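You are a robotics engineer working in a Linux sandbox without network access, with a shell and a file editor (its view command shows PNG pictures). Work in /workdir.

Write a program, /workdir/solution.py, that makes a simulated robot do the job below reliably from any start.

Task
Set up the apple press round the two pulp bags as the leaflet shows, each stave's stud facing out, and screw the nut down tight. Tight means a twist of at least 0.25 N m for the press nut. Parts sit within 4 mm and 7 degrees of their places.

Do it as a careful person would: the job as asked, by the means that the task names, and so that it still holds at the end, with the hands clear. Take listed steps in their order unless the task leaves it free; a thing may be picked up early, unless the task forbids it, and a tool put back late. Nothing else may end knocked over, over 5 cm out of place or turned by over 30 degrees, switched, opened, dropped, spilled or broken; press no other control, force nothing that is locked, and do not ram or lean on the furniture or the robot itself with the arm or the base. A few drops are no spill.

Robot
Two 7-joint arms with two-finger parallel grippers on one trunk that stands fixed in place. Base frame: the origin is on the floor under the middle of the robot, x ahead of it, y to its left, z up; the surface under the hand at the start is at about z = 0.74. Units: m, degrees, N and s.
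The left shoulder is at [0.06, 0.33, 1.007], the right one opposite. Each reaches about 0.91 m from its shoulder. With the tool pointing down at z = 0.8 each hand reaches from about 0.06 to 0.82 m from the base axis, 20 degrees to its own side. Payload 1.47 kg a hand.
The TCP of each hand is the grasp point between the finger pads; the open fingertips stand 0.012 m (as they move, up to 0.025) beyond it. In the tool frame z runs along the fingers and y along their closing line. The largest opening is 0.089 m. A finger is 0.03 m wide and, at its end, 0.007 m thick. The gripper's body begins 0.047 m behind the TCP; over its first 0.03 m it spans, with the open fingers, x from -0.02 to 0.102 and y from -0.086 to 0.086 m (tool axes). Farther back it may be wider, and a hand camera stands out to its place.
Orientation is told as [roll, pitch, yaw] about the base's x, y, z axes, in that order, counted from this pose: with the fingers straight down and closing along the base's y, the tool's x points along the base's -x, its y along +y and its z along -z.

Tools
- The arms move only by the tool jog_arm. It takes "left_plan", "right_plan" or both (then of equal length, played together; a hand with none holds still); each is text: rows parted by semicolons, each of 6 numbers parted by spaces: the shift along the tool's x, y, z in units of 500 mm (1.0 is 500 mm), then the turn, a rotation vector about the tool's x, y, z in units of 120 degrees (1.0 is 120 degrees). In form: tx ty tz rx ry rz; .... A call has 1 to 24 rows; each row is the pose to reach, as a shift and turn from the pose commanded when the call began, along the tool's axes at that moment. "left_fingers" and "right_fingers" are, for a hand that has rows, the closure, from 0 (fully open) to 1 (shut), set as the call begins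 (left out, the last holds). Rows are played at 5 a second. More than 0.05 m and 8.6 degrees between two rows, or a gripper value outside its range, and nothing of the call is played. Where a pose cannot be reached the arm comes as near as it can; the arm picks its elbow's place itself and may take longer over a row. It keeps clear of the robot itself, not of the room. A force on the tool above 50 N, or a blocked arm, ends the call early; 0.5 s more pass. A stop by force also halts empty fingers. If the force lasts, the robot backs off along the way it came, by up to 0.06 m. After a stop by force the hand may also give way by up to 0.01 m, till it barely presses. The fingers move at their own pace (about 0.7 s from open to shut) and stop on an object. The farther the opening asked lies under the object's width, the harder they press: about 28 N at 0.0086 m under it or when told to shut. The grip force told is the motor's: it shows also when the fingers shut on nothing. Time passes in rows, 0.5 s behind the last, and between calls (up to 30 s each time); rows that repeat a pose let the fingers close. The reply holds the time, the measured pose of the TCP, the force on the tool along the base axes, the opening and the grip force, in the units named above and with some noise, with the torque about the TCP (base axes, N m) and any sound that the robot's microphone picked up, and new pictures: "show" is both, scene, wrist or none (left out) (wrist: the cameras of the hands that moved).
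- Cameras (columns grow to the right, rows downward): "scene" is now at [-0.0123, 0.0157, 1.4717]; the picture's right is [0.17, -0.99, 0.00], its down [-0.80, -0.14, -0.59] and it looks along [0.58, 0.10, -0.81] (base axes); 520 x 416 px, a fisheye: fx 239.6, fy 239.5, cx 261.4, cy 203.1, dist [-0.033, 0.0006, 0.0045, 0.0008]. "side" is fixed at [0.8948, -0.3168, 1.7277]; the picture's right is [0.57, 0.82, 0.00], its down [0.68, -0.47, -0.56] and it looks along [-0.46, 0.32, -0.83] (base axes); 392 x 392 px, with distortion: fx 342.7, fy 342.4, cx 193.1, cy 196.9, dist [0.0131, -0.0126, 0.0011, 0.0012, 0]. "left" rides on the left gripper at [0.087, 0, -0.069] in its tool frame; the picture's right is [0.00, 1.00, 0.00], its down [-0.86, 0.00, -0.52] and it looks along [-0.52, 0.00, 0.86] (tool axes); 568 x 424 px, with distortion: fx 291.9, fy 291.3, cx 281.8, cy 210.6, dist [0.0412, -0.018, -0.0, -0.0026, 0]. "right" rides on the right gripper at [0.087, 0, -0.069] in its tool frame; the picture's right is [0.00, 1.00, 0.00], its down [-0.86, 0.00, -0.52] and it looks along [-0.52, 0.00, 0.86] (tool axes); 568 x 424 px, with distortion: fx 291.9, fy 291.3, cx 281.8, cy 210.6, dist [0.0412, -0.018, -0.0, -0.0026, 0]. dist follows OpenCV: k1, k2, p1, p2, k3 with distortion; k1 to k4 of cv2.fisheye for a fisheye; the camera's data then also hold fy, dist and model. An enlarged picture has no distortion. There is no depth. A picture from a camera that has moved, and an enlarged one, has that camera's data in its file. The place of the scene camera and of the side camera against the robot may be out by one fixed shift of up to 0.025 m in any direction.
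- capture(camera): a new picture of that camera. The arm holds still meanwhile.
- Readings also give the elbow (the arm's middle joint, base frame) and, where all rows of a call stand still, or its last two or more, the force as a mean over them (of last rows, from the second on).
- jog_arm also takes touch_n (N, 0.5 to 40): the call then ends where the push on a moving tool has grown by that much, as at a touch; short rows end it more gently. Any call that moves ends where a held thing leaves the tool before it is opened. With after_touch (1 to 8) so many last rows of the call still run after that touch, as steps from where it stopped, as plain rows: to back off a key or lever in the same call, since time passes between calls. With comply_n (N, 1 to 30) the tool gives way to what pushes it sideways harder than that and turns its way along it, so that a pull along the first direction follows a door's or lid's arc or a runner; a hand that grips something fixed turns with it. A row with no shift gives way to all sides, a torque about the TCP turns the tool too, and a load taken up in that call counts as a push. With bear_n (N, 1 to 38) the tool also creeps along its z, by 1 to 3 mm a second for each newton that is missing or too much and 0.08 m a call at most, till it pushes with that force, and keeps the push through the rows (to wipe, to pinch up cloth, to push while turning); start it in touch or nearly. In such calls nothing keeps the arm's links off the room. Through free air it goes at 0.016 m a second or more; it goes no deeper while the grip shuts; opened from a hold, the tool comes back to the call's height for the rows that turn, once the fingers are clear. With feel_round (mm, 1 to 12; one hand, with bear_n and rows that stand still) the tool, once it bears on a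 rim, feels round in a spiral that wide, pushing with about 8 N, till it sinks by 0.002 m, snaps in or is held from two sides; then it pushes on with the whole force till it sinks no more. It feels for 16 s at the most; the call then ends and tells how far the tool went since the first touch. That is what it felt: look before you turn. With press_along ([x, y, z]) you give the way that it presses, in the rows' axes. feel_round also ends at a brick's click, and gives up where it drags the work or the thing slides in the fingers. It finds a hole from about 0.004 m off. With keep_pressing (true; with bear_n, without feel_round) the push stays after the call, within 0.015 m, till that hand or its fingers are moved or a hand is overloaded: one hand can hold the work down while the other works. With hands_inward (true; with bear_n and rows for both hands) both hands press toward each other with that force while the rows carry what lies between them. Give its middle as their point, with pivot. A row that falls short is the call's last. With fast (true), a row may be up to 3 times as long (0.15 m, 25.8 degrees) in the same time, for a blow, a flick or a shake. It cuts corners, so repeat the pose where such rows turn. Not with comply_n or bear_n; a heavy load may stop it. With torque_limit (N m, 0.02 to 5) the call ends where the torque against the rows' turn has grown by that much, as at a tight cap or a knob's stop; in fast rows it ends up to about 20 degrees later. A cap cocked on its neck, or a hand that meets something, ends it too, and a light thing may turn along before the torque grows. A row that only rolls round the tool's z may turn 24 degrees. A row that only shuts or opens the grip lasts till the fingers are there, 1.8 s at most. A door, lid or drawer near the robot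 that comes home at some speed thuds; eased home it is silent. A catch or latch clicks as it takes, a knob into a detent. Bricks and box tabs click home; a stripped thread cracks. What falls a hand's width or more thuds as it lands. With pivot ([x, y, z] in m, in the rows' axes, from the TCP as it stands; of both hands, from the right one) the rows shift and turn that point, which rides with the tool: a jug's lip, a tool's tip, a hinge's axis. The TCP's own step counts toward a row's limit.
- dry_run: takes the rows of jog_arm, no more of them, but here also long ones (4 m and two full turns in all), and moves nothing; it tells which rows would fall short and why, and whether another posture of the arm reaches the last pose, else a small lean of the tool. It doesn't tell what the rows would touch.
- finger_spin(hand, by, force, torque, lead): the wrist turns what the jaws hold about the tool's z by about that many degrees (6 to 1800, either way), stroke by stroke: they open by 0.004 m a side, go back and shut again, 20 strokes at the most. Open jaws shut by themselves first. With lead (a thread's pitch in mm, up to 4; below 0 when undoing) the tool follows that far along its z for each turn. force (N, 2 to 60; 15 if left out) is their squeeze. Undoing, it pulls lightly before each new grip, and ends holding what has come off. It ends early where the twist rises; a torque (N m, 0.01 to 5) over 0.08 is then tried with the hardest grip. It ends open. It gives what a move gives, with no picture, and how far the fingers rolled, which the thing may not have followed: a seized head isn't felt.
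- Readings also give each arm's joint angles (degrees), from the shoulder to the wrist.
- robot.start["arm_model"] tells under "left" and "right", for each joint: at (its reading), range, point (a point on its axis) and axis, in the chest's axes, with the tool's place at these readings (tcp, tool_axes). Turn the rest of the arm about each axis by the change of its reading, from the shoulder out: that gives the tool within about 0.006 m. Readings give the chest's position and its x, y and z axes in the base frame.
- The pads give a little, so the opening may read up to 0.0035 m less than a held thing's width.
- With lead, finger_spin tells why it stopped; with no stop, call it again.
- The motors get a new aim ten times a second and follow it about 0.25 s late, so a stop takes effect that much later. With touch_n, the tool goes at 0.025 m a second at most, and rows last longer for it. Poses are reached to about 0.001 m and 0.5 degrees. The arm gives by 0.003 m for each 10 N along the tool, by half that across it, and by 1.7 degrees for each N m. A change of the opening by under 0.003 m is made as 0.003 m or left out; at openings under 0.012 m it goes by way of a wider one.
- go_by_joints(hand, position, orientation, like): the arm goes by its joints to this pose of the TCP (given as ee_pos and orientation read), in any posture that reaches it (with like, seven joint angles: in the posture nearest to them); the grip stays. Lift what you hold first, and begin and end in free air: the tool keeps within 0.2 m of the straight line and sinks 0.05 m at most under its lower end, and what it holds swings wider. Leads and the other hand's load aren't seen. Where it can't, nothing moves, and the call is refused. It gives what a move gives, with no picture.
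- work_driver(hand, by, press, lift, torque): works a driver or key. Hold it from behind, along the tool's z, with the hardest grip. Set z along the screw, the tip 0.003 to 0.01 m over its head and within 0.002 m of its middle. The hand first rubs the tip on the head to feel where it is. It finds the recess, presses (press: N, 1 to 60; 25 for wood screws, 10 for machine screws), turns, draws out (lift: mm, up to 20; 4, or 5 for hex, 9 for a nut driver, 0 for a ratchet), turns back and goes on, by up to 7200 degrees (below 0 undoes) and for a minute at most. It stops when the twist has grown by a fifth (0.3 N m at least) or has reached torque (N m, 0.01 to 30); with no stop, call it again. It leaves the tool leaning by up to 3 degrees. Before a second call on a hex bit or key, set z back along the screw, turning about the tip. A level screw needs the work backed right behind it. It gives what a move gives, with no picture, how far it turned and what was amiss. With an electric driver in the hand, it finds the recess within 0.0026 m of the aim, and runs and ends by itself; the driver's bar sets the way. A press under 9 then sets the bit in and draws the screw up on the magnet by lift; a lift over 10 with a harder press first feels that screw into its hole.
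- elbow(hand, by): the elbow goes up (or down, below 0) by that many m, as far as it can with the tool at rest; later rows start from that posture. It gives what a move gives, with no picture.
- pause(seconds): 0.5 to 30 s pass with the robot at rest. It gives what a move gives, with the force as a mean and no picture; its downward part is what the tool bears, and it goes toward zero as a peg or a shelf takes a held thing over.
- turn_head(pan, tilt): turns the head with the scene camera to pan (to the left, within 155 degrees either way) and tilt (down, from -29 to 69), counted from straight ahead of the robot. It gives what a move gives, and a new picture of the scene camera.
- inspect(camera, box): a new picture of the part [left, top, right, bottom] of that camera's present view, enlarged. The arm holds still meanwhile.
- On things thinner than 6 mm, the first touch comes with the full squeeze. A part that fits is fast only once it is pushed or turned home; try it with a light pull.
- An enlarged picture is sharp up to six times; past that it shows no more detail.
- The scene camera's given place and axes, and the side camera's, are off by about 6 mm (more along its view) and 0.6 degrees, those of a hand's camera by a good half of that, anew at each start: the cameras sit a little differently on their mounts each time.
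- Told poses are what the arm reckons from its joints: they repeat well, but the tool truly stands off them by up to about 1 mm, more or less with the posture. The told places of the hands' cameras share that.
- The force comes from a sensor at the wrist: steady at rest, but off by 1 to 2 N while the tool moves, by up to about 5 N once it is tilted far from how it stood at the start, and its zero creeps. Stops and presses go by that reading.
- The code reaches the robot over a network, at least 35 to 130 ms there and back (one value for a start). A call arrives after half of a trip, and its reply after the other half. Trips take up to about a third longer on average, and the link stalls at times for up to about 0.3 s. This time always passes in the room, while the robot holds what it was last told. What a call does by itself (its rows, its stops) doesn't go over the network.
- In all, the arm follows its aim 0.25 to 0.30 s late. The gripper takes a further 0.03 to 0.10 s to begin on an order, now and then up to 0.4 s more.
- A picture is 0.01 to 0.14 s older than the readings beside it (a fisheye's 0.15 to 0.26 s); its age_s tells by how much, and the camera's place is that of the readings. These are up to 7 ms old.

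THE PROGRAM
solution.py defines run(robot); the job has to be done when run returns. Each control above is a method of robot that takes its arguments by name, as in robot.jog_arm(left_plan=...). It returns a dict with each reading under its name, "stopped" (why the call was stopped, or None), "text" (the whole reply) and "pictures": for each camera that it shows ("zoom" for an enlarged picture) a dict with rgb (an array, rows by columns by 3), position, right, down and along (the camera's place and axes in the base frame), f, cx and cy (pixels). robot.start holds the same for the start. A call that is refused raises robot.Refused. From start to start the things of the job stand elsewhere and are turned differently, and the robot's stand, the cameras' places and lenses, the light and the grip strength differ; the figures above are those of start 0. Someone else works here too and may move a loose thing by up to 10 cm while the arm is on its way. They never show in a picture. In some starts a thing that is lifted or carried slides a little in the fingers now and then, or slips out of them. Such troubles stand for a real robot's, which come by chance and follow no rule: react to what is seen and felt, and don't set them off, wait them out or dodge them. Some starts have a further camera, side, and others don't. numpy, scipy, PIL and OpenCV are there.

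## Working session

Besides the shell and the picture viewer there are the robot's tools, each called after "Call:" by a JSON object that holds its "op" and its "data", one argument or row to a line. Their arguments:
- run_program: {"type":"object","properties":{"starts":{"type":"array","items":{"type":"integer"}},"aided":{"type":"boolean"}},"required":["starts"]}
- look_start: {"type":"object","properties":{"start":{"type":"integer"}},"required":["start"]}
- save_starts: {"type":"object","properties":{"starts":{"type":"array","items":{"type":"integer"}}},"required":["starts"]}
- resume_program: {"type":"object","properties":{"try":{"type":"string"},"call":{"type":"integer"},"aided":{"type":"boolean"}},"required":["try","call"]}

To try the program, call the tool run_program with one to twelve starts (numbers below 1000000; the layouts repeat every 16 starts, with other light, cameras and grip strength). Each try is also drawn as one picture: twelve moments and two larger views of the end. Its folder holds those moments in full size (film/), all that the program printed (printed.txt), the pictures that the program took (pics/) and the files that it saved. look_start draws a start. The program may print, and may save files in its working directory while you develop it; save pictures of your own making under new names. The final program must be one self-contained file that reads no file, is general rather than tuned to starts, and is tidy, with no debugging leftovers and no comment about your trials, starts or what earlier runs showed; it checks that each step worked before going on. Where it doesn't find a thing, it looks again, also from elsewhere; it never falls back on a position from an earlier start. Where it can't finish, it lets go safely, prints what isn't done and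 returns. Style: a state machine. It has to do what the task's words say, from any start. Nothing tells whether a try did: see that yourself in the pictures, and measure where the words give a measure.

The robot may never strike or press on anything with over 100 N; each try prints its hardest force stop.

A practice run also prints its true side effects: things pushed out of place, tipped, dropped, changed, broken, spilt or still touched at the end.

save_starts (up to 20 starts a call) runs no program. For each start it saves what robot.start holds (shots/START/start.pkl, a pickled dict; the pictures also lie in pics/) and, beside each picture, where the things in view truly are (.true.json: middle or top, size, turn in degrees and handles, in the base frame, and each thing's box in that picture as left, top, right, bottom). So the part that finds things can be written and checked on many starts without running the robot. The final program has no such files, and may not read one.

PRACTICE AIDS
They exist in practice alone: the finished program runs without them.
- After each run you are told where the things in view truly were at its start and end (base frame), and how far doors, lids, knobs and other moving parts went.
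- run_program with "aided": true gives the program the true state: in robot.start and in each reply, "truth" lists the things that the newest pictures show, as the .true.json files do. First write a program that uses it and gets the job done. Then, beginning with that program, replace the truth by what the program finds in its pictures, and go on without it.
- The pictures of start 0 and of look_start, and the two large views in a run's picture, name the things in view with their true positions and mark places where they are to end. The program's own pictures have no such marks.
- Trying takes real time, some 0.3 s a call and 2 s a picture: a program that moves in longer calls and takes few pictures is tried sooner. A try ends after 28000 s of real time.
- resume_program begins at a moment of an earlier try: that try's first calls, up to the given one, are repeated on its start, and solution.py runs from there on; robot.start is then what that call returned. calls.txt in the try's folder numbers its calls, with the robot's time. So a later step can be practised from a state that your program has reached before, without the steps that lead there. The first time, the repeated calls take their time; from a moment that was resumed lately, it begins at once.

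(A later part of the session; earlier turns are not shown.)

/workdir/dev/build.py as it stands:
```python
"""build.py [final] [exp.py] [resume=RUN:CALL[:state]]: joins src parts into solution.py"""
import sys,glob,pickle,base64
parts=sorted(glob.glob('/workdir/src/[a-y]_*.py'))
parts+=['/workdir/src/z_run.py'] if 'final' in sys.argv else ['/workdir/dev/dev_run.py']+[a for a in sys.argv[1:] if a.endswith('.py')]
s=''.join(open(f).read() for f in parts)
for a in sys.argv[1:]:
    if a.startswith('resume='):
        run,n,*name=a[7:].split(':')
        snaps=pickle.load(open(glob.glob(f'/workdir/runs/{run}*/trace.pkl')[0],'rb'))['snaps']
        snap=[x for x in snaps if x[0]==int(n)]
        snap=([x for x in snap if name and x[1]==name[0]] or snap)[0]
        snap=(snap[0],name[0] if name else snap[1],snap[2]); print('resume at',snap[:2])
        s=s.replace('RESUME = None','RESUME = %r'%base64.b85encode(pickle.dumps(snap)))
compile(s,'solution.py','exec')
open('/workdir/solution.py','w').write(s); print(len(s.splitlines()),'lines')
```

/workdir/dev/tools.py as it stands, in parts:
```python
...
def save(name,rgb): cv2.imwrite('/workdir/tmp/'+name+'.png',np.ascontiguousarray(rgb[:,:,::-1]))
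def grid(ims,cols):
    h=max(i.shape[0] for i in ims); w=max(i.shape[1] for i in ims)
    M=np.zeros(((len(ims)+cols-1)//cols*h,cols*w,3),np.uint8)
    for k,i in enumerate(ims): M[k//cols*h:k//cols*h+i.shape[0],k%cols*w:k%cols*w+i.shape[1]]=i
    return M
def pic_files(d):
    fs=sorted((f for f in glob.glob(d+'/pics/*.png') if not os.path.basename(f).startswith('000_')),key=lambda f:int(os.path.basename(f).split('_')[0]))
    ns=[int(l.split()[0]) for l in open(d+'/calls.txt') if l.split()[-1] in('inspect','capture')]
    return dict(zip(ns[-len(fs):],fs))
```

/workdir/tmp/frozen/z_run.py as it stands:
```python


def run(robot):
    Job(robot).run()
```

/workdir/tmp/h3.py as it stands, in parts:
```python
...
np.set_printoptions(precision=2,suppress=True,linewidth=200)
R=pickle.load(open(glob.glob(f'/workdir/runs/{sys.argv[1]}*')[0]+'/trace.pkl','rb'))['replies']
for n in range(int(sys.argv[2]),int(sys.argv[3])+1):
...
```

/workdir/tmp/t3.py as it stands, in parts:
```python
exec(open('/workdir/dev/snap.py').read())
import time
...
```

```bash
cd /workdir; cat src/d_search.py; sed -n 1,136p src/b_models.py
```

```text
# ---------------------------------------------------------------- finding things by their colours

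WOOD, PALE, RED, WHITE, GREY = np.eye(5, dtype=np.float32)
CELL = 4 * MM


def tones(rgb):
    """Redness, yellowness and lightness on a log scale."""
    red, green, blue = np.moveaxis(np.log(np.maximum(rgb, 0) + 6), -1, 0)
    return np.stack([red - green, green - blue, (red + green + blue) / 3], -1)


def table_tone(views):
    """The commonest colour on the bench as these views show it."""
    spots = np.mgrid[0.3:0.7:0.01, -0.55:0.55:0.01, TABLE:TABLE + 0.5].reshape(3, -1).T
    found = np.vstack([tones(sample(v.smooth, v.project(spots[v.shows(spots)])[0][None])[0]) for v in views])
    tone = np.median(found, 0)
    for within in (0.12, 0.08):
        tone = np.median(found[np.linalg.norm((found - tone)[:, :2], axis=1) < within], 0)
    return tone.astype(np.float32)


def silhouette(view, solids, T, grow):
    mask = np.zeros(view.size[::-1], np.uint8)
    for piece in solids.pieces:
        corners, depth = view.project(place(T, piece))
        if (depth > 0.01).any():
            cv2.fillConvexPoly(mask, cv2.convexHull(corners[depth > 0.01].round().astype(np.int32)), 1)
    return cv2.dilate(mask, np.ones((2 * grow + 1,) * 2)) > 0


@functools.lru_cache(20)
def colours(view):
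    """How much each pixel looks like each colour."""
    def ramp(x, start, end):
        return np.clip((x - start) / (end - start), 0, 1)
    red, yellow, light = np.moveaxis(tones(view.smooth) - view.camera.table_tone, -1, 0)
    wood = ramp(yellow, 0.06, 0.16) * ramp(red - 0.45 * yellow, -0.16, -0.09) * ramp(red - yellow, 0.2, 0.05)
    pale = ramp(light, 0.1, 0.4) * ramp(red, 0.0, -0.07) * ramp(yellow - red, 0.02, 0.08)
    white = ramp(light, -0.3, 0.0) * ramp(red + yellow, -0.08, -0.16)
    grey = ramp(red + yellow, -0.08, -0.22) * ramp(light, 0.2, 0.0)
    return np.dstack([wood, pale, ramp(red - yellow, 0.15, 0.4), white, grey]).astype(np.float16)


def unexplained(view, colour, known):
    """A colour's share in each pixel and that pixel's weight, leaving out the fingers and known parts.

    Grey counts in thin lines only.
    """
    maps = colours(view).astype(np.float32)
    share, weight = maps @ colour, np.float32(~silhouette(view, fingers(whole_mm(view.opening)), view.tool, 4))
    if colour is GREY:
        share = cv2.morphologyEx(share, cv2.MORPH_TOPHAT, np.ones((int(view.f / 12),) * 2))
    for part in known:
        mask = silhouette(view, *part.body, 1)
        weight[mask] *= np.clip(1 - maps[mask] @ (part.kind.colour > 0), 0, 1)
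    return np.dstack([share * weight, weight])


def coverage(shape, T, colour, views, blockers, alike=()):
    """The share of a shape that has its colour just inside its edges, and not from alike bodies behind it."""
    points, found = place(T, shape.points - 2 * MM * unit(shape.normals + shape.others)), []
    for view in views:
        seen = points[view.shows(points, 3, blockers)]
        columns, rows = view.project(seen)[0].round().astype(int).T
        own = view.shows(2 * seen - view.pose[:3, 3], 3, alike)
        found += list(colours(view)[rows, columns] @ colour * own)
    return sum(found) / (len(found) + 1)


class Rest:
    """A way for a shape to lie over the origin, and the turns to try it in.

    The part of the shape that tells it best lies higher than `above` and at an x under `before`.
    """

    def __init__(self, shape, span, step, tipped=np.eye(4), height=0.0, above=0.0, before=1.0):
        middle, lowest = place(tipped, shape.middle), place(tipped, shape.corners)[:, 2].min()
        self.shape, self.pose = shape, shift(-middle[0], -middle[1], height - lowest) @ tipped
        self.yaws, self.above, self.before = np.arange(0, span, step) - span // 2, above, before

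    def probes(self):
        """Some points inside the shape, and some a little outside that it seldom covers from above."""
        points = self.shape.scatter(20000, 8 * MM)
        points = points[(place(self.pose, points)[:, 2] > self.above) & (points[:, 0] < self.before)]
        distance = self.shape.distance(points)
        inside, outside = points[distance < -0.5 * MM], points[(distance > 3 * MM) & (distance < 8 * MM)][:600]
        eyes = place(inverse(self.pose), level(circle(0.25, 8, 22), 0.45))
        covered = np.mean([self.shape.hides(eye, 2 * outside - eye) for eye in eyes], 0)
        return place(self.pose, inside[:48]), place(self.pose, outside[covered < 0.55][:64])


class Space:
    """A grid over a part of the bench that tells in what share of the views each cell has a colour."""

    def __init__(self, views, low, high, colour, known):
        self.low = np.array([*low, TABLE])
        self.size = np.ceil(np.subtract(high, low) / CELL).astype(int)
        self.maps = [(view, unexplained(view, colour, known)) for view in views]
        self.layers = {}

    def layer(self, k):
        if k not in self.layers:
            grid = np.array([[0, CELL, self.low[0]], [CELL, 0, self.low[1]], [0, 0, TABLE + k * CELL], [0, 0, 1]])
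            total = sum(cv2.warpPerspective(maps, view.lens @ inverse(view.pose)[:3] @ grid, self.size[::-1].tolist(),
                                            flags=cv2.INTER_LINEAR | cv2.WARP_INVERSE_MAP) for view, maps in self.maps)
            self.layers[k] = total[..., 0] / (total[..., 1] + 0.5)
        return self.layers[k]

    def likeness(self, inside, outside):
        """For each place on the bench, how full of the colour the inside probes are and how free the others."""
        edge = int(abs(np.vstack([inside, outside])).max() / CELL) + 2
        shares = np.zeros((2, *self.size + 2 * edge), np.float32)
        for share, points in zip(shares, (inside, outside)):
            for i, j, k in np.round(points / CELL).astype(int):
                share[edge - i:, edge - j:][:self.size[0], :self.size[1]] += self.layer(k)
            share /= len(points)
        return (shares[0] ** 2 * (1 - shares[1]))[edge:-edge, edge:-edge]

    def guesses(self, rests):
        """The likeliest places for a shape in turn, each as a list of poses with the best first."""
        stances = [turn(Z, yaw) @ rest.pose for rest in rests for yaw in rest.yaws]
        maps, best = np.empty((len(stances), *self.size), np.float16), 0
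        for k, (rest, yaw) in enumerate((rest, yaw) for rest in rests for yaw in rest.yaws):
            maps[k] = likeness = self.likeness(*(turned(points, yaw) for points in rest.probes))
            best = np.maximum(best, likeness)
        peaks = np.argwhere((best == ndimage.maximum_filter(best, 5)) & (best > 0.05))
        for peak in sorted(peaks, key=lambda peak: -best[tuple(peak)]):
            corner = np.maximum(peak - 2, 0)
            near = maps[:, corner[0]:peak[0] + 3, corner[1]:peak[1] + 3]
            poses = []
            for k in np.argsort(-near.max((1, 2)))[:12]:
                cell = corner + np.unravel_index(near[k].argmax(), near[k].shape)
                poses.append(shift(self.low + [*cell * CELL, 0]) @ stances[k])
            yield poses


def best_views(views, point, count):
    """The views that show a point largest and nearest to their middle."""
    def merit(view):
        x = place(inverse(view.pose), point)
        return view.f * x[2] / (x @ x)
    return sorted((view for view in views if view.shows(point[None])[0]), key=merit, reverse=True)[:count]


def turned(points, degrees):
    """Points turned about the z axis."""
    n = points.shape[1]
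    return points @ turn(Z, degrees)[:n, :n].T


def segment(flat, depth, half_chord, corners=11):
    """Outline of the piece of a disc that lies beyond x = flat."""
    radius = (half_chord ** 2 + depth ** 2) / (2 * depth)
    a = np.linspace(-1, 1, corners) * np.arcsin(half_chord / radius)
    return radius * np.column_stack([np.cos(a), np.sin(a)]) + [flat + depth - radius, 0]


def rounded(x, y, radius):
    """Outline of a rectangle with round corners."""
    quarter = circle(radius, 12)[:4] + [x - radius, y - radius]
    return np.vstack([quarter, quarter[::-1] * [-1, 1], -quarter, quarter[::-1] * [1, -1]])


def joined(*lists):
    return [item for items in lists for item in items]


def plain(*pieces, also=(), step=4.0):
    """A shape that shows all the edges of its pieces."""
    return Shape(pieces, joined(*map(hull_edges, pieces), also), step)


# The press stands on the table with its spout towards -x. The other parts have z up as they are
# to sit on it, and the spindle as their z axis; a stave has its stud towards x and z.
SOCKET_ANGLES = 18 + 36 * np.arange(10)
SOCKET_RADIUS, SOCKET_MOUTH, PRESS_FLOOR, SPINDLE_TOP = 62 * MM, 52 * MM, 36 * MM, 208 * MM
STAVE_HALF, STUD = 56 * MM, np.array([8, 0, 26]) * MM


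def press_shape():
    corner = 1 / np.cos(np.radians(18))
    edges = joined(
        *[rim_edges(turned(rectangle(56.7, 67.4, -15.3, 15.3), a), 52, hole=True) for a in SOCKET_ANGLES],
        rim_edges(circle(71.2 * corner, 10), 52), rim_edges(circle(53.3 * corner, 10), 52, hole=True),
        rim_edges(circle(102.3, 48), 54), rim_edges(circle(98.1, 48), 54, hole=True),
        list(rim_edges(rectangle(-48, 48, -6, 6), 44))[::2], rim_edges(circle(4.1, 12), 208))
    spindle = np.vstack([prism(circle(7, 12), 30, 203), level(circle(4.1, 12), 208)])
    feet = [prism(circle(12, 6) + spot, 0, 30) for spot in rectangle(-57, 57, -57, 57)]
    return Shape([spindle, prism(circle(102, 24), 29, 36), box(-127, -100, -15, 15, 30, 47), *feet,
                  *ring(99, 102.3, 36, 54, 24), *ring(53.3 * corner, 71.2 * corner, 36, 52, 10)], edges)


def stave_shape():
    board = np.vstack([box(-5, 5, -15, 15, -53, 53), box(-3.5, 3.5, -13.5, 13.5, -56, 56)])
    stud = prism(circle(3.5, 8), 5, 11)[:, [2, 0, 1]] + [0, 0, 26]
    return Shape([board, stud], hull_edges(board), 3), Solids([board])


def hoop_shape():
    ears = [box(-9, 9, 73, 100.5, 2, 13), box(-9, 9, -100.5, -73, 2, 13)]
    edges = joined(rim_edges(circle(73.6, 96), 15.1), rim_edges(circle(70, 96), 15.1, hole=True),
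                   [(a, b, -n, -m) for a, b, n, m in rim_edges(circle(73.6, 96), 0, hole=True)],
                   [(a, b, -n, -m) for a, b, n, m in rim_edges(circle(70.6, 96), 0)], *map(hull_edges, ears))
    return Shape(ring(70.6, 73.6, 0, 15.1, 24) + ears, edges)


def tray_shape():
    outer, inner = rounded(83, 70, 16), rounded(79, 66, 12)
    wall = [prism(np.array([inner[k - 1], outer[k - 1], outer[k], inner[k]]), 0, 13.5) for k in range(16)]
    return Shape([prism(outer, 0, 4), *wall], rim_edges(rounded(81, 68, 16), 13.5))


def leaflet_shape():
    """A sheet that leans back on its stand."""
    sheet = np.array([(0, -211, 4), (0, 211, 4), (152, 211, 275), (152, -211, 275)])
    edges = [(a, b, unit([-271, 0, 152]), unit((a + b) / 2 - sheet.mean(0)))
             for a, b in zip(sheet, np.roll(sheet, -1, 0))]
    return Shape([np.vstack([sheet, level(rectangle(0, 190, -211, 211), 0)])], edges, 8)


PRESS, (STAVE, BOARD), HOOP, TRAY = press_shape(), stave_shape(), hoop_shape(), tray_shape()
SPOUT = plain(box(-126, -112, -12, 12, 32, 44))
BAG = plain(np.vstack([prism(segment(11, 37, 46.5), 0, 80), level(segment(11, 39, 49.5), 40)]))
PLATE = plain(prism(segment(9, 45, 53.2), 0, 12), box(19, 41, -34, 34, 12, 42), step=3)
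BRIDGE = plain(box(-20, 20, -50, 50, 0, 24), also=rim_edges(circle(8, 16), 24, hole=True), step=3)
WASHER = plain(prism(circle(18, 32), 0, 10), also=rim_edges(circle(7.6, 16), 10, hole=True))
NUT = plain(prism(circle(15, 24), 0, 20.5), *(box(-4.6, 4.6, y * 13, y * 28.2, 6.2, 24.6) for y in (1, -1)),
            also=rim_edges(circle(7.4, 16), 20.5, hole=True), step=3)
RACK = plain(box(-14, 14, -125, 125, 8, 28), box(-24, 24, -125, 125, 0, 8), also=joined(
    *[rim_edges(rectangle(-5.5, 5.5, y - 19, y + 19), 28, hole=True) for y in range(-96, 97, 48)]))
LEAFLET = leaflet_shape()


# ---------------------------------------------------------------- the gripper, in the tool frame

FULL_OPENING = 88.9 * MM


def fingertip(opening):
    """How far the fingertips stand beyond the TCP; the fingers swing on links."""
    return np.sqrt((55 * MM) ** 2 - (opening / 2 - 9 * MM) ** 2) - 30 * MM


def finger_pieces(millimetres):
    y, tip = millimetres / 2, fingertip(millimetres * MM) / MM
    bend = [np.interp(millimetres, (0, 17, 41, 89), at) for at in ((54, 62, 71, 87), (-39, -41, -46, -66))]
    links = np.array([(y + 14, tip - 40), bend, (50, bend[1] - 20), (12, -50), (y + 2, tip - 39)])
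    one = [box(-15, 15, y, y + 6.7, tip - 39, tip), box(-9, 9, y + 6, y + 14, tip - 45, tip - 9),
           prism(links, -9, 9)[:, [2, 0, 1]]]
    return one + [piece * [1, -1, 1] for piece in one]


@functools.cache
def fingers(millimetres):
    return Solids(finger_pieces(millimetres))


@functools.cache
def gripper(millimetres):
    body = np.vstack([box(-20, 24, -52, 52, -60, -47), box(-37, 37, -45, 45, -150, -140)])
    camera = np.vstack([box(75, 110, -13, 13, -100, -65), box(30, 40, -6, 6, -128, -115)])
    return Solids(finger_pieces(millimetres) + [body, camera, box(-55, -25, -17, 17, -120, -80),
                                                prism(circle(52, 8), -290, -150)])


def whole_mm(length):
    return int(round(length / MM))


def fingertip_shape():
    """The open fingertips' outline as the hand's own camera sees it."""
    ends = [((-15.1, 44.9, -22), (-15.1, 44.9, 7)), ((-11, 44.9, 11), (11, 44.9, 11)),
            ((15.3, 47.4, 10.2), (15.3, 51.1, 10.2)), ((15.3, 52.15, -2), (15.3, 52.15, 7.2))]
    edges = [(*np.multiply(pair, [1, side, 1]), X, Z) for pair in ends for side in (1, -1)]
    return Shape(finger_pieces(89), edges, 2.5)


FINGERTIPS = fingertip_shape()
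```

```bash
cd /workdir; while pgrep -f dev/mock.py >/dev/null; do sleep 5; done; tail -n 4 tmp/m21.out tmp/m23.out | cut -c1-200; python3 dev/build.py
```

```text
==> tmp/m21.out <==
HAND_OVER: the stave has slid in the fingers
The press is set up and the nut is tight.
MOCK 21 t 885 cpu 154 hits 0 bad [] states {'survey': 0, 'drag': 0, 'set_down': 0, 'hand_over': 11, 'recover': 1}

==> tmp/m23.out <==
The press is set up and the nut is tight.
MOCK 23 t 972 cpu 185 hits 0 bad [] states {'survey': 1, 'drag': 1, 'set_down': 0, 'hand_over': 11, 'recover': 0}
2584 lines
```

Call:
{"op": "run_program", "data": {
  "starts": [300,301,302,303,304,305,306,307,308,309]
}}

```text
start 300: the program ran to its end; ended at 1231 s after 632 calls; force stops 0; side effects: none; picture: runs/038_start300/film.png
truly, at the start (base frame, m): pulp bag middle [0.39, 0.289, 0.784], turned 89.0 degrees; half plate middle [0.35, 0.485, 0.761], turned 26.0 degrees; pulp bag middle [0.388, 0.208, 0.784], turned -91.0 degrees; half plate middle [0.335, -0.458, 0.761], turned -56.0 degrees; stave middle [0.5, 0.364, 0.746], turned 173.0 degrees; stave middle [0.585, 0.435, 0.746], turned 54.0 degrees; stave middle [0.494, 0.247, 0.754], turned 142.0 degrees; stave middle [0.498, 0.139, 0.777], turned 171.0 degrees; stave middle [0.3, 0.309, 0.749], turned -25.0 degrees; stave middle [0.602, -0.296, 0.746], turned 161.0 degrees; stave middle [0.558, -0.139, 0.768], turned 93.0 degrees; stave middle [0.465, -0.466, 0.746], turned -170.0 degrees; stave middle [0.529, -0.381, 0.796], turned 179.0 degrees; stave middle [0.618, -0.164, 0.748], turned 165.0 degrees; press hoop middle [0.353, -0.263, 0.748], turned 0.0 degrees; bridge block middle [0.262, 0.063, 0.752], turned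 -90.0 degrees
truly, at the end (base frame, m): pulp bag middle [0.486, 0.03, 0.816], turned 90.0 degrees; half plate middle [0.485, -0.032, 0.877], turned -90.0 degrees; pulp bag middle [0.486, -0.03, 0.816], turned -91.0 degrees; half plate middle [0.485, 0.032, 0.877], turned 91.0 degrees; stave middle [0.423, 0.02, 0.832], turned -107.0 degrees; stave middle [0.524, -0.053, 0.832], turned 36.0 degrees; stave middle [0.485, 0.065, 0.832], turned 180.0 degrees; stave middle [0.423, -0.02, 0.832], turned -72.0 degrees; stave middle [0.547, -0.02, 0.832], turned 72.0 degrees; stave middle [0.447, 0.053, 0.832], turned -144.0 degrees; stave middle [0.447, -0.053, 0.832], turned -36.0 degrees; stave middle [0.524, 0.053, 0.832], turned 144.0 degrees; stave middle [0.547, 0.02, 0.832], turned 108.0 degrees; stave middle [0.485, -0.065, 0.832], turned 1.0 degrees; press hoop middle [0.485, 0.0, 0.87], turned 90.0 degrees; bridge block middle [0.486, 0.0, 0.91], turned -90.0 degrees
PICK: the right arm fell short
PICK: the right hand missed the stave
PICK: the washer left the left hand
The press is set up and the nut is tight.

start 301: the program ran to its end; ended at 1102 s after 562 calls; force stops 0; side effects: none; picture: runs/038_start301/film.png
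truly, at the start (base frame, m): pulp bag middle [0.395, 0.294, 0.784], turned 77.0 degrees; half plate middle [0.346, 0.463, 0.761], turned 77.0 degrees; pulp bag middle [0.376, 0.214, 0.784], turned -103.0 degrees; half plate middle [0.446, -0.491, 0.761], turned 11.0 degrees; stave middle [0.6, 0.454, 0.746], turned 44.0 degrees; stave middle [0.641, 0.439, 0.796], turned -45.0 degrees; stave middle [0.621, 0.022, 0.746], turned -28.0 degrees; stave middle [0.615, 0.336, 0.746], turned 177.0 degrees; stave middle [0.29, 0.016, 0.746], turned -110.0 degrees; stave middle [0.614, -0.314, 0.746], turned -176.0 degrees; stave middle [0.329, -0.345, 0.746], turned -38.0 degrees; stave middle [0.609, -0.15, 0.746], turned -17.0 degrees; stave middle [0.604, -0.453, 0.748], turned 15.0 degrees; stave middle [0.396, -0.338, 0.752], turned -24.0 degrees; press hoop middle [0.39, -0.229, 0.748], turned -6.0 degrees; bridge block middle [0.28, 0.094, 0.752], turned 90.0 degrees
truly, at the end (base frame, m): pulp bag middle [0.485, 0.03, 0.816], turned 90.0 degrees; half plate middle [0.485, -0.032, 0.877], turned -90.0 degrees; pulp bag middle [0.485, -0.03, 0.816], turned -91.0 degrees; half plate middle [0.485, 0.031, 0.877], turned 90.0 degrees; stave middle [0.547, -0.021, 0.832], turned 72.0 degrees; stave middle [0.485, 0.065, 0.832], turned -180.0 degrees; stave middle [0.447, -0.053, 0.832], turned -36.0 degrees; stave middle [0.523, -0.053, 0.832], turned 36.0 degrees; stave middle [0.485, -0.066, 0.832], turned 0.0 degrees; stave middle [0.548, 0.02, 0.832], turned 108.0 degrees; stave middle [0.422, 0.02, 0.832], turned -108.0 degrees; stave middle [0.447, 0.053, 0.832], turned -144.0 degrees; stave middle [0.423, -0.02, 0.832], turned -72.0 degrees; stave middle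 [0.523, 0.053, 0.832], turned 144.0 degrees; press hoop middle [0.485, 0.0, 0.87], turned 90.0 degrees; bridge block middle [0.485, -0.001, 0.91], turned 90.0 degrees
LOOK: the stave has less room than it seemed
The press is set up and the nut is tight.

start 302: the program ran to its end; ended at 1216 s after 629 calls; force stops 0; side effects: none; picture: runs/038_start302/film.png
truly, at the start (base frame, m): pulp bag middle [0.37, 0.276, 0.784], turned 90.0 degrees; half plate middle [0.334, 0.468, 0.761], turned 163.0 degrees; pulp bag middle [0.37, 0.194, 0.784], turned -90.0 degrees; half plate middle [0.386, -0.415, 0.761], turned 126.0 degrees; stave middle [0.276, 0.187, 0.746], turned 168.0 degrees; stave middle [0.457, 0.327, 0.746], turned -5.0 degrees; stave middle [0.57, 0.471, 0.746], turned -2.0 degrees; stave middle [0.659, 0.341, 0.748], turned -118.0 degrees; stave middle [0.501, 0.462, 0.746], turned -29.0 degrees; stave middle [0.505, -0.135, 0.746], turned 115.0 degrees; stave middle [0.251, -0.229, 0.746], turned -175.0 degrees; stave middle [0.586, -0.09, 0.746], turned 170.0 degrees; stave middle [0.617, -0.359, 0.746], turned -124.0 degrees; stave middle [0.55, -0.438, 0.746], turned 123.0 degrees; press hoop middle [0.385, -0.235, 0.748], turned 0.0 degrees; bridge block middle [0.286, 0.021, 0.752], turned 53.0 degrees
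truly, at the end (base frame, m): pulp bag middle [0.486, 0.03, 0.816], turned 91.0 degrees; half plate middle [0.485, -0.032, 0.877], turned -90.0 degrees; pulp bag middle [0.486, -0.03, 0.816], turned -91.0 degrees; half plate middle [0.486, 0.03, 0.877], turned 90.0 degrees; stave middle [0.547, -0.02, 0.832], turned 71.0 degrees; stave middle [0.523, -0.054, 0.832], turned 36.0 degrees; stave middle [0.485, 0.065, 0.832], turned 180.0 degrees; stave middle [0.423, 0.02, 0.832], turned -108.0 degrees; stave middle [0.523, 0.053, 0.832], turned 144.0 degrees; stave middle [0.423, -0.021, 0.832], turned -73.0 degrees; stave middle [0.447, -0.054, 0.832], turned -36.0 degrees; stave middle [0.485, -0.066, 0.832], turned 0.0 degrees; stave middle [0.547, 0.02, 0.832], turned 108.0 degrees; stave middle [0.447, 0.053, 0.832], turned -144.0 degrees; press hoop middle [0.485, -0.001, 0.87], turned 90.0 degrees; bridge block middle [0.484, 0.0, 0.91], turned 90.0 degrees
PICK: the right hand missed the stave
PICK: the stave left the right hand
PICK: the stave left the right hand
HAND_OVER: the stave has slid in the fingers
The press is set up and the nut is tight.

start 303: the program ran to its end; ended at 1284 s after 612 calls; force stops 0; side effects: none; picture: runs/038_start303/film.png
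truly, at the start (base frame, m): pulp bag middle [0.472, 0.213, 0.784], turned 85.0 degrees; half plate middle [0.508, 0.381, 0.761], turned 12.0 degrees; pulp bag middle [0.465, 0.132, 0.784], turned -95.0 degrees; half plate middle [0.456, -0.541, 0.761], turned -144.0 degrees; stave middle [0.367, 0.16, 0.749], turned -162.0 degrees; stave middle [0.631, 0.342, 0.746], turned -125.0 degrees; stave middle [0.413, 0.337, 0.746], turned 148.0 degrees; stave middle [0.34, 0.103, 0.745], turned 58.0 degrees; stave middle [0.715, -0.139, 0.746], turned -12.0 degrees; stave middle [0.425, -0.187, 0.746], turned 155.0 degrees; stave middle [0.54, -0.478, 0.746], turned -39.0 degrees; stave middle [0.544, -0.4, 0.748], turned 106.0 degrees; stave middle [0.689, -0.413, 0.748], turned 16.0 degrees; stave middle [0.595, -0.368, 0.796], turned -20.0 degrees; press hoop middle [0.442, -0.328, 0.748], turned -24.0 degrees; bridge block middle [0.378, 0.005, 0.752], turned -95.0 degrees
truly, at the end (base frame, m): pulp bag middle [0.584, -0.02, 0.816], turned 90.0 degrees; half plate middle [0.585, -0.019, 0.877], turned 89.0 degrees; pulp bag middle [0.583, -0.08, 0.816], turned -90.0 degrees; half plate middle [0.585, -0.081, 0.877], turned -90.0 degrees; stave middle [0.647, -0.07, 0.832], turned 72.0 degrees; stave middle [0.546, -0.103, 0.832], turned -36.0 degrees; stave middle [0.585, 0.016, 0.832], turned -180.0 degrees; stave middle [0.523, -0.029, 0.832], turned -108.0 degrees; stave middle [0.522, -0.07, 0.832], turned -72.0 degrees; stave middle [0.546, 0.003, 0.832], turned -144.0 degrees; stave middle [0.647, -0.03, 0.832], turned 108.0 degrees; stave middle [0.585, -0.115, 0.832], turned 0.0 degrees; stave middle [0.624, -0.103, 0.832], turned 36.0 degrees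; stave middle [0.624, 0.003, 0.832], turned 144.0 degrees; press hoop middle [0.584, -0.05, 0.87], turned -90.0 degrees; bridge block middle [0.585, -0.05, 0.91], turned -90.0 degrees
HAND_OVER: the stave cannot be made out in the right hand
SEAT: the hoop stopped 14 mm over its seat
The press is set up and the nut is tight.

start 304: the program ran to its end; ended at 1087 s after 563 calls; force stops 0; side effects: none; picture: runs/038_start304/film.png
truly, at the start (base frame, m): pulp bag middle [0.353, 0.3, 0.784], turned 92.0 degrees; half plate middle [0.303, 0.459, 0.761], turned -116.0 degrees; pulp bag middle [0.356, 0.218, 0.784], turned -88.0 degrees; half plate middle [0.607, -0.177, 0.761], turned 3.0 degrees; stave middle [0.501, 0.514, 0.746], turned 130.0 degrees; stave middle [0.471, 0.278, 0.746], turned -21.0 degrees; stave middle [0.389, 0.399, 0.746], turned 171.0 degrees; stave middle [0.333, 0.376, 0.75], turned -13.0 degrees; stave middle [0.629, 0.167, 0.746], turned 159.0 degrees; stave middle [0.596, -0.288, 0.746], turned 174.0 degrees; stave middle [0.437, -0.445, 0.746], turned 49.0 degrees; stave middle [0.382, -0.443, 0.746], turned 45.0 degrees; stave middle [0.441, -0.192, 0.759], turned 76.0 degrees; stave middle [0.426, -0.374, 0.748], turned 80.0 degrees; press hoop middle [0.397, -0.186, 0.748], turned 85.0 degrees; bridge block middle [0.269, 0.107, 0.752], turned -85.0 degrees
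truly, at the end (base frame, m): pulp bag middle [0.486, 0.08, 0.816], turned 91.0 degrees; half plate middle [0.486, 0.017, 0.877], turned -90.0 degrees; pulp bag middle [0.486, 0.019, 0.816], turned -91.0 degrees; half plate middle [0.485, 0.081, 0.877], turned 90.0 degrees; stave middle [0.523, 0.103, 0.832], turned 144.0 degrees; stave middle [0.423, 0.07, 0.832], turned -108.0 degrees; stave middle [0.485, -0.016, 0.832], turned 0.0 degrees; stave middle [0.446, -0.003, 0.832], turned -37.0 degrees; stave middle [0.485, 0.116, 0.832], turned -180.0 degrees; stave middle [0.548, 0.071, 0.832], turned 108.0 degrees; stave middle [0.547, 0.03, 0.832], turned 72.0 degrees; stave middle [0.524, -0.003, 0.832], turned 35.0 degrees; stave middle [0.447, 0.103, 0.832], turned -144.0 degrees; stave middle [0.423, 0.03, 0.832], turned -72.0 degrees; press hoop middle [0.486, 0.05, 0.87], turned 90.0 degrees; bridge block middle [0.486, 0.05, 0.91], turned -90.0 degrees
The press is set up and the nut is tight.

start 305: the program ran to its end; ended at 1275 s after 619 calls; force stops 0; side effects: none; picture: runs/038_start305/film.png
truly, at the start (base frame, m): pulp bag middle [0.412, 0.179, 0.784], turned 91.0 degrees; half plate middle [0.463, 0.322, 0.761], turned 53.0 degrees; pulp bag middle [0.413, 0.097, 0.784], turned -89.0 degrees; half plate middle [0.343, -0.463, 0.761], turned 67.0 degrees; stave middle [0.651, 0.045, 0.746], turned 136.0 degrees; stave middle [0.321, 0.063, 0.752], turned -47.0 degrees; stave middle [0.671, 0.148, 0.746], turned -69.0 degrees; stave middle [0.402, 0.034, 0.746], turned 88.0 degrees; stave middle [0.631, 0.307, 0.748], turned 39.0 degrees; stave middle [0.457, -0.481, 0.746], turned 123.0 degrees; stave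 middle [0.68, -0.289, 0.746], turned -162.0 degrees; stave middle [0.657, -0.462, 0.746], turned -155.0 degrees; stave middle [0.674, -0.382, 0.796], turned 135.0 degrees; stave middle [0.599, -0.524, 0.746], turned 99.0 degrees; press hoop middle [0.435, -0.335, 0.748], turned 0.0 degrees; bridge block middle [0.325, -0.027, 0.752], turned 95.0 degrees
truly, at the end (base frame, m): pulp bag middle [0.536, -0.069, 0.816], turned 90.0 degrees; half plate middle [0.535, -0.07, 0.877], turned 90.0 degrees; pulp bag middle [0.534, -0.129, 0.816], turned -89.0 degrees; half plate middle [0.536, -0.132, 0.877], turned -90.0 degrees; stave middle [0.473, -0.079, 0.832], turned -108.0 degrees; stave middle [0.496, -0.153, 0.832], turned -36.0 degrees; stave middle [0.574, -0.048, 0.832], turned 144.0 degrees; stave middle [0.573, -0.154, 0.832], turned 36.0 degrees; stave middle [0.535, -0.166, 0.832], turned 0.0 degrees; stave middle [0.536, -0.035, 0.832], turned 180.0 degrees; stave middle [0.472, -0.12, 0.832], turned -72.0 degrees; stave middle [0.497, -0.047, 0.832], turned -144.0 degrees; stave middle [0.597, -0.08, 0.832], turned 108.0 degrees; stave middle [0.597, -0.121, 0.832], turned 72.0 degrees; press hoop middle [0.535, -0.1, 0.87], turned 90.0 degrees; bridge block middle [0.535, -0.101, 0.91], turned 90.0 degrees
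PICK: the bag left the left hand
PICK: the stave left the left hand
PICK: the left hand missed the stave
The press is set up and the nut is tight.

start 306: the program ran to its end; ended at 1165 s after 599 calls; force stops 0; side effects: none; picture: runs/038_start306/film.png
truly, at the start (base frame, m): pulp bag middle [0.37, 0.276, 0.784], turned 90.0 degrees; half plate middle [0.441, 0.439, 0.761], turned 47.0 degrees; pulp bag middle [0.37, 0.194, 0.784], turned -90.0 degrees; half plate middle [0.359, -0.445, 0.761], turned -83.0 degrees; stave middle [0.453, 0.162, 0.746], turned -1.0 degrees; stave middle [0.609, 0.145, 0.751], turned -119.0 degrees; stave middle [0.581, 0.253, 0.746], turned -1.0 degrees; stave middle [0.521, 0.489, 0.746], turned 83.0 degrees; stave middle [0.484, 0.297, 0.746], turned -13.0 degrees; stave middle [0.404, -0.399, 0.748], turned 99.0 degrees; stave middle [0.368, -0.517, 0.746], turned 44.0 degrees; stave middle [0.327, -0.331, 0.746], turned -107.0 degrees; stave middle [0.619, -0.088, 0.746], turned -146.0 degrees; stave middle [0.62, -0.196, 0.746], turned -8.0 degrees; press hoop middle [0.369, -0.228, 0.748], turned 3.0 degrees; bridge block middle [0.311, 0.056, 0.752], turned -78.0 degrees
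truly, at the end (base frame, m): pulp bag middle [0.485, 0.03, 0.816], turned 90.0 degrees; half plate middle [0.485, -0.032, 0.877], turned -90.0 degrees; pulp bag middle [0.485, -0.03, 0.816], turned -91.0 degrees; half plate middle [0.485, 0.032, 0.877], turned 90.0 degrees; stave middle [0.523, -0.053, 0.832], turned 36.0 degrees; stave middle [0.422, 0.02, 0.832], turned -108.0 degrees; stave middle [0.547, -0.021, 0.832], turned 72.0 degrees; stave middle [0.524, 0.052, 0.832], turned 144.0 degrees; stave middle [0.447, -0.053, 0.832], turned -36.0 degrees; stave middle [0.485, -0.066, 0.832], turned 0.0 degrees; stave middle [0.547, 0.02, 0.832], turned 108.0 degrees; stave middle [0.422, -0.02, 0.832], turned -72.0 degrees; stave middle [0.485, 0.066, 0.832], turned 180.0 degrees; stave middle [0.446, 0.053, 0.832], turned -144.0 degrees; press hoop middle [0.484, 0.0, 0.87], turned 90.0 degrees; bridge block middle [0.485, 0.0, 0.91], turned -90.0 degrees
PICK: the stave left the left hand
The press is set up and the nut is tight.

start 307: the program ran to its end; ended at 1147 s after 592 calls; force stops 0; side effects: none; picture: runs/038_start307/film.png
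truly, at the start (base frame, m): pulp bag middle [0.35, 0.174, 0.784], turned 77.0 degrees; half plate middle [0.558, 0.367, 0.761], turned 157.0 degrees; pulp bag middle [0.332, 0.094, 0.784], turned -103.0 degrees; half plate middle [0.445, -0.603, 0.761], turned -49.0 degrees; stave middle [0.496, 0.115, 0.748], turned 144.0 degrees; stave middle [0.597, 0.097, 0.748], turned 160.0 degrees; stave middle [0.465, 0.393, 0.746], turned 156.0 degrees; stave middle [0.643, 0.106, 0.747], turned -29.0 degrees; stave middle [0.458, 0.208, 0.748], turned 78.0 degrees; stave middle [0.568, -0.501, 0.746], turned -63.0 degrees; stave middle [0.23, -0.284, 0.742], turned -70.0 degrees; stave middle [0.448, -0.442, 0.746], turned 176.0 degrees; stave middle [0.346, -0.566, 0.746], turned -4.0 degrees; stave middle [0.599, -0.39, 0.746], turned 176.0 degrees; press hoop middle [0.361, -0.334, 0.748], turned 8.0 degrees; bridge block middle [0.261, -0.025, 0.752], turned -90.0 degrees
truly, at the end (base frame, m): pulp bag middle [0.486, -0.07, 0.816], turned 89.0 degrees; half plate middle [0.486, -0.069, 0.877], turned 90.0 degrees; pulp bag middle [0.483, -0.13, 0.816], turned -90.0 degrees; half plate middle [0.485, -0.131, 0.877], turned -90.0 degrees; stave middle [0.447, -0.153, 0.832], turned -36.0 degrees; stave middle [0.547, -0.12, 0.832], turned 72.0 degrees; stave middle [0.548, -0.08, 0.832], turned 108.0 degrees; stave middle [0.485, -0.166, 0.832], turned 0.0 degrees; stave middle [0.524, -0.047, 0.832], turned 144.0 degrees; stave middle [0.524, -0.153, 0.832], turned 37.0 degrees; stave middle [0.422, -0.08, 0.832], turned -108.0 degrees; stave middle [0.446, -0.047, 0.832], turned -144.0 degrees; stave middle [0.423, -0.121, 0.832], turned -72.0 degrees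; stave middle [0.484, -0.035, 0.832], turned 180.0 degrees; press hoop middle [0.485, -0.1, 0.87], turned 90.0 degrees; bridge block middle [0.485, -0.1, 0.91], turned -90.0 degrees
SEAT: the left arm fell short
The press is set up and the nut is tight.

start 308: the program ran to its end; ended at 1084 s after 563 calls; force stops 0; side effects: none; picture: runs/038_start308/film.png
truly, at the start (base frame, m): pulp bag middle [0.352, 0.297, 0.784], turned 85.0 degrees; half plate middle [0.305, 0.436, 0.761], turned 65.0 degrees; pulp bag middle [0.345, 0.216, 0.784], turned -95.0 degrees; half plate middle [0.329, -0.469, 0.761], turned -78.0 degrees; stave middle [0.428, 0.372, 0.749], turned 12.0 degrees; stave middle [0.601, 0.167, 0.746], turned -34.0 degrees; stave middle [0.599, 0.227, 0.747], turned -33.0 degrees; stave middle [0.473, 0.42, 0.746], turned -9.0 degrees; stave middle [0.614, 0.393, 0.753], turned 74.0 degrees; stave middle [0.46, -0.467, 0.746], turned -35.0 degrees; stave middle [0.615, -0.453, 0.746], turned 150.0 degrees; stave middle [0.65, -0.19, 0.748], turned 157.0 degrees; stave middle [0.456, -0.365, 0.746], turned -134.0 degrees; stave middle [0.676, -0.3, 0.746], turned 20.0 degrees; press hoop middle [0.365, -0.257, 0.748], turned -13.0 degrees; bridge block middle [0.255, 0.098, 0.752], turned 76.0 degrees
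truly, at the end (base frame, m): pulp bag middle [0.486, 0.03, 0.816], turned 91.0 degrees; half plate middle [0.485, -0.031, 0.877], turned -90.0 degrees; pulp bag middle [0.487, -0.029, 0.816], turned -91.0 degrees; half plate middle [0.485, 0.032, 0.877], turned 90.0 degrees; stave middle [0.423, -0.02, 0.832], turned -72.0 degrees; stave middle [0.547, -0.02, 0.832], turned 73.0 degrees; stave middle [0.523, -0.053, 0.832], turned 36.0 degrees; stave middle [0.446, 0.053, 0.832], turned -144.0 degrees; stave middle [0.523, 0.053, 0.832], turned 144.0 degrees; stave middle [0.484, 0.065, 0.832], turned 180.0 degrees; stave middle [0.446, -0.053, 0.832], turned -36.0 degrees; stave middle [0.485, -0.066, 0.832], turned 0.0 degrees; stave middle [0.547, 0.02, 0.832], turned 108.0 degrees; stave middle [0.422, 0.02, 0.832], turned -108.0 degrees; press hoop middle [0.484, -0.001, 0.87], turned 90.0 degrees; bridge block middle [0.485, 0.0, 0.91], turned 90.0 degrees
The press is set up and the nut is tight.

start 309: the program ran to its end; ended at 1282 s after 646 calls; force stops 0; side effects: none; picture: runs/038_start309/film.png
truly, at the start (base frame, m): pulp bag middle [0.37, 0.376, 0.784], turned 90.0 degrees; half plate middle [0.351, 0.567, 0.761], turned -85.0 degrees; pulp bag middle [0.37, 0.294, 0.784], turned -90.0 degrees; half plate middle [0.382, -0.378, 0.761], turned 162.0 degrees; stave middle [0.475, 0.46, 0.746], turned 153.0 degrees; stave middle [0.48, 0.396, 0.747], turned 154.0 degrees; stave middle [0.608, 0.453, 0.746], turned 168.0 degrees; stave middle [0.569, 0.228, 0.746], turned 154.0 degrees; stave middle [0.292, 0.514, 0.746], turned -111.0 degrees; stave middle [0.491, -0.363, 0.746], turned 1.0 degrees; stave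 middle [0.319, 0.059, 0.746], turned -82.0 degrees; stave middle [0.308, 0.004, 0.796], turned -59.0 degrees; stave middle [0.374, -0.272, 0.746], turned -91.0 degrees; stave middle [0.632, -0.052, 0.746], turned -107.0 degrees; press hoop middle [0.402, -0.138, 0.748], turned -89.0 degrees; bridge block middle [0.265, 0.175, 0.752], turned 96.0 degrees
truly, at the end (base frame, m): pulp bag middle [0.486, 0.13, 0.816], turned 91.0 degrees; half plate middle [0.485, 0.131, 0.877], turned 90.0 degrees; pulp bag middle [0.485, 0.07, 0.816], turned -90.0 degrees; half plate middle [0.485, 0.069, 0.877], turned -90.0 degrees; stave middle [0.485, 0.035, 0.832], turned -1.0 degrees; stave middle [0.523, 0.048, 0.832], turned 37.0 degrees; stave middle [0.486, 0.166, 0.832], turned 180.0 degrees; stave middle [0.547, 0.081, 0.832], turned 72.0 degrees; stave middle [0.447, 0.047, 0.832], turned -36.0 degrees; stave middle [0.523, 0.154, 0.832], turned 145.0 degrees; stave middle [0.423, 0.08, 0.832], turned -72.0 degrees; stave middle [0.547, 0.12, 0.832], turned 108.0 degrees; stave middle [0.423, 0.12, 0.832], turned -108.0 degrees; stave middle [0.447, 0.153, 0.832], turned -144.0 degrees; press hoop middle [0.486, 0.1, 0.87], turned -90.0 degrees; bridge block middle [0.485, 0.1, 0.91], turned 90.0 degrees
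PICK: the half plate left the right hand
The press is set up and the nut is tight.
```

```bash
cd /workdir; for d in runs/038*; do echo -n "${d: -3} "; grep "creep" $d/log.txt | tail -1 | awk '{printf "twist %s ", $NF}'; grep "nut at" $d/log.txt | tr -d '\n'; grep -c SETBACK $d/log.txt | awk '{print " setbacks",$1}'; done; python3 dev/drops.py 038 | cut -c5-200; ls runs/038_start300/film
```

```text
300 twist 0.47 [540 t=1061 cpu=163] LOOK Pick r nut at [ 295 -121  752] tip [ 0  0 29] z [ 0.  0. -1.] opening 0.039 way 2[549 t=1075 cpu=163] LINE_UP Placing r nut at [ 351 -161  873] tip [484   0 971] z [ 0. -0. -1.] opening 0.04 seat 0   nut at 190.75 True setbacks 3
301 twist 0.5 [478 t=929 cpu=128] LOOK Pick r nut at [280 -85 752] tip [ 0  0 29] z [ 0.  0. -1.] opening 0.039 way 2[487 t=945 cpu=128] LINE_UP Placing r nut at [ 349 -133  873] tip [485   0 971] z [-0.01  0.   -1.  ] opening 0.04 seat 0   nut at 190.893 True setbacks 1
302 twist 0.78 [544 t=1043 cpu=183] LOOK Pick r nut at [302 -76 752] tip [ 0  0 29] z [-0.  0. -1.] opening 0.039 way 2[553 t=1056 cpu=183] LINE_UP Placing r nut at [ 354 -111  872] tip [484   0 972] z [-0.    0.01 -1.  ] opening 0.04 seat 0   nut at 191.675 True setbacks 4
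303 twist 0.72 [525 t=1106 cpu=217] LOOK Pick l nut at [ 357 -163  752] tip [ 0  0 29] z [-0.  0. -1.] opening 0.039 way 2[534 t=1122 cpu=217] LINE_UP Placing l nut at [ 439 -220  873] tip [586 -50 972] z [ 0. -0. -1.] opening 0.04 seat 0   nut at 190.447 True setbacks 2
304 twist 0.49 [477 t=911 cpu=122] LOOK Pick l nut at [258 -93 753] tip [ 0  0 29] z [ 0.  0. -1.] opening 0.039 way 2[486 t=926 cpu=122] LINE_UP Placing l nut at [358 -93 874] tip [486  49 972] z [-0. -0. -1.] opening 0.04 seat 0   nut at 191.803 True setbacks 0
305 twist 0.46 [533 t=1102 cpu=227] LOOK Pick l nut at [ 317 -212  752] tip [ 0  0 29] z [ 0.  0. -1.] opening 0.039 way 2[542 t=1117 cpu=228] LINE_UP Placing l nut at [ 416 -211  872] tip [ 535 -100  972] z [-0.  0. -1.] opening 0.04 seat 0   nut at 190.533 True setbacks 3
306 twist 0.66 [516 t=989 cpu=157] LOOK Pick l nut at [ 269 -107  752] tip [ 0  0 29] z [ 0.  0. -1.] opening 0.039 way 2[525 t=1004 cpu=157] LINE_UP Placing l nut at [ 347 -163  873] tip [485   0 971] z [-0. -0. -1.] opening 0.04 seat 0   nut at 190.418 True setbacks 1
307 twist 0.52 [505 t=968 cpu=146] LOOK Pick l nut at [ 295 -197  753] tip [ 0  0 29] z [ 0.  0. -1.] opening 0.039 way 2[515 t=985 cpu=147] LINE_UP Placing l nut at [ 364 -197  873] tip [ 485 -100  970] z [-0. -0. -1.] opening 0.04 seat 0   nut at 190.039 True setbacks 1
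308 twist 0.54 [479 t=917 cpu=145] LOOK Pick l nut at [ 286 -102  753] tip [ 0  0 29] z [ 0.  0. -1.] opening 0.039 way 2[488 t=930 cpu=146] LINE_UP Placing l nut at [ 365 -104  873] tip [484   1 971] z [-0.  0. -1.] opening 0.04 seat 0   nut at 191.817 True setbacks 0
309 twist 0.56 [556 t=1098 cpu=140] LOOK Pick l nut at [ 282 -156  752] tip [ 0  0 29] z [-0. -0. -1.] opening 0.039 way 2[566 t=1120 cpu=140] LINE_UP Placing l nut at [ 366 -156  872] tip [485 100 972] z [ 0. -0. -1.] opening 0.04 seat 0   nut at 191.075 True setbacks 1
start300 washer PICK jog_arm call 513 grip 512 dt 1.5 from [-173.  -48.   26.] via [-173.  -48.   26.] to [-150.  -64.   82.] stopped in row 5 (left hand): 
start302 stave PICK jog_arm call 152 grip 151 dt 1.5 from [  53. -443.   29.] via [  53. -443.   29.] to [  52. -443.  113.] stopped in row 5 (right hand):
start302 stave PICK jog_arm call 168 grip 167 dt 1.7 from [  68. -456.   28.] via [  68. -456.   28.] to [  67. -456.  141.] stopped in row 7 (right hand):
start305 bag PICK jog_arm call 51 grip 50 dt 1.5 from [-150.  279.   83.] via [-150.  279.   83.] to [-151.  279.  161.] stopped in row 5 (left hand): 
start305 stave PICK jog_arm call 191 grip 190 dt 1.5 from [115. 146.  30.] via [115. 146.  30.] to [116. 145. 113.] stopped in row 5 (left hand): 
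start306 stave PICK jog_arm call 293 grip 292 dt 1.6 from [-33. 130.  31.] via [-33. 130.  31.] to [-33. 131. 120.] stopped in row 5 (left hand): 
start309 half plate PICK jog_arm call 469 grip 468 dt 2.8 from [ -91. -482.   49.] via [ -91. -482.   49.] to [ -90. -483.  169.] stopped in row 10 (right hand)
00_0s.png
01_38s.png
02_101s.png
03_155s.png
04_225s.png
05_322s.png
06_399s.png
07_551s.png
08_756s.png
09_934s.png
10_1094s.png
11_1231s.png
```

```bash
cd /workdir; grep -h SOUND runs/038*/log.txt | cut -c1-150 | sed 's/[0-9]\+//' | sort | uniq -c
cat > dev/ends.py <<'E'
"""ends.py PREFIX: the last enlarged picture of each run into tmp/a.png"""
import sys,glob; sys.path.insert(0,'/workdir/dev')
from tools import *
ims=[]
for d in sorted(glob.glob(f'/workdir/runs/{sys.argv[1]}*')):
    f=sorted(glob.glob(d+'/pics/*.png'),key=lambda f:int(f.split('/')[-1].split('_')[0]))[-1]
    im=cv2.resize(cv2.cvtColor(cv2.imread(f),cv2.COLOR_BGR2RGB),(400,300),interpolation=cv2.INTER_AREA); cv2.putText(im,d[-3:],(5,20),0,.6,(0,255,255),2); ims.append(im)
save('a',grid(ims,5))
E
python3 dev/ends.py 038
```

```text
      2    SOUND  ['heard: thud']
```

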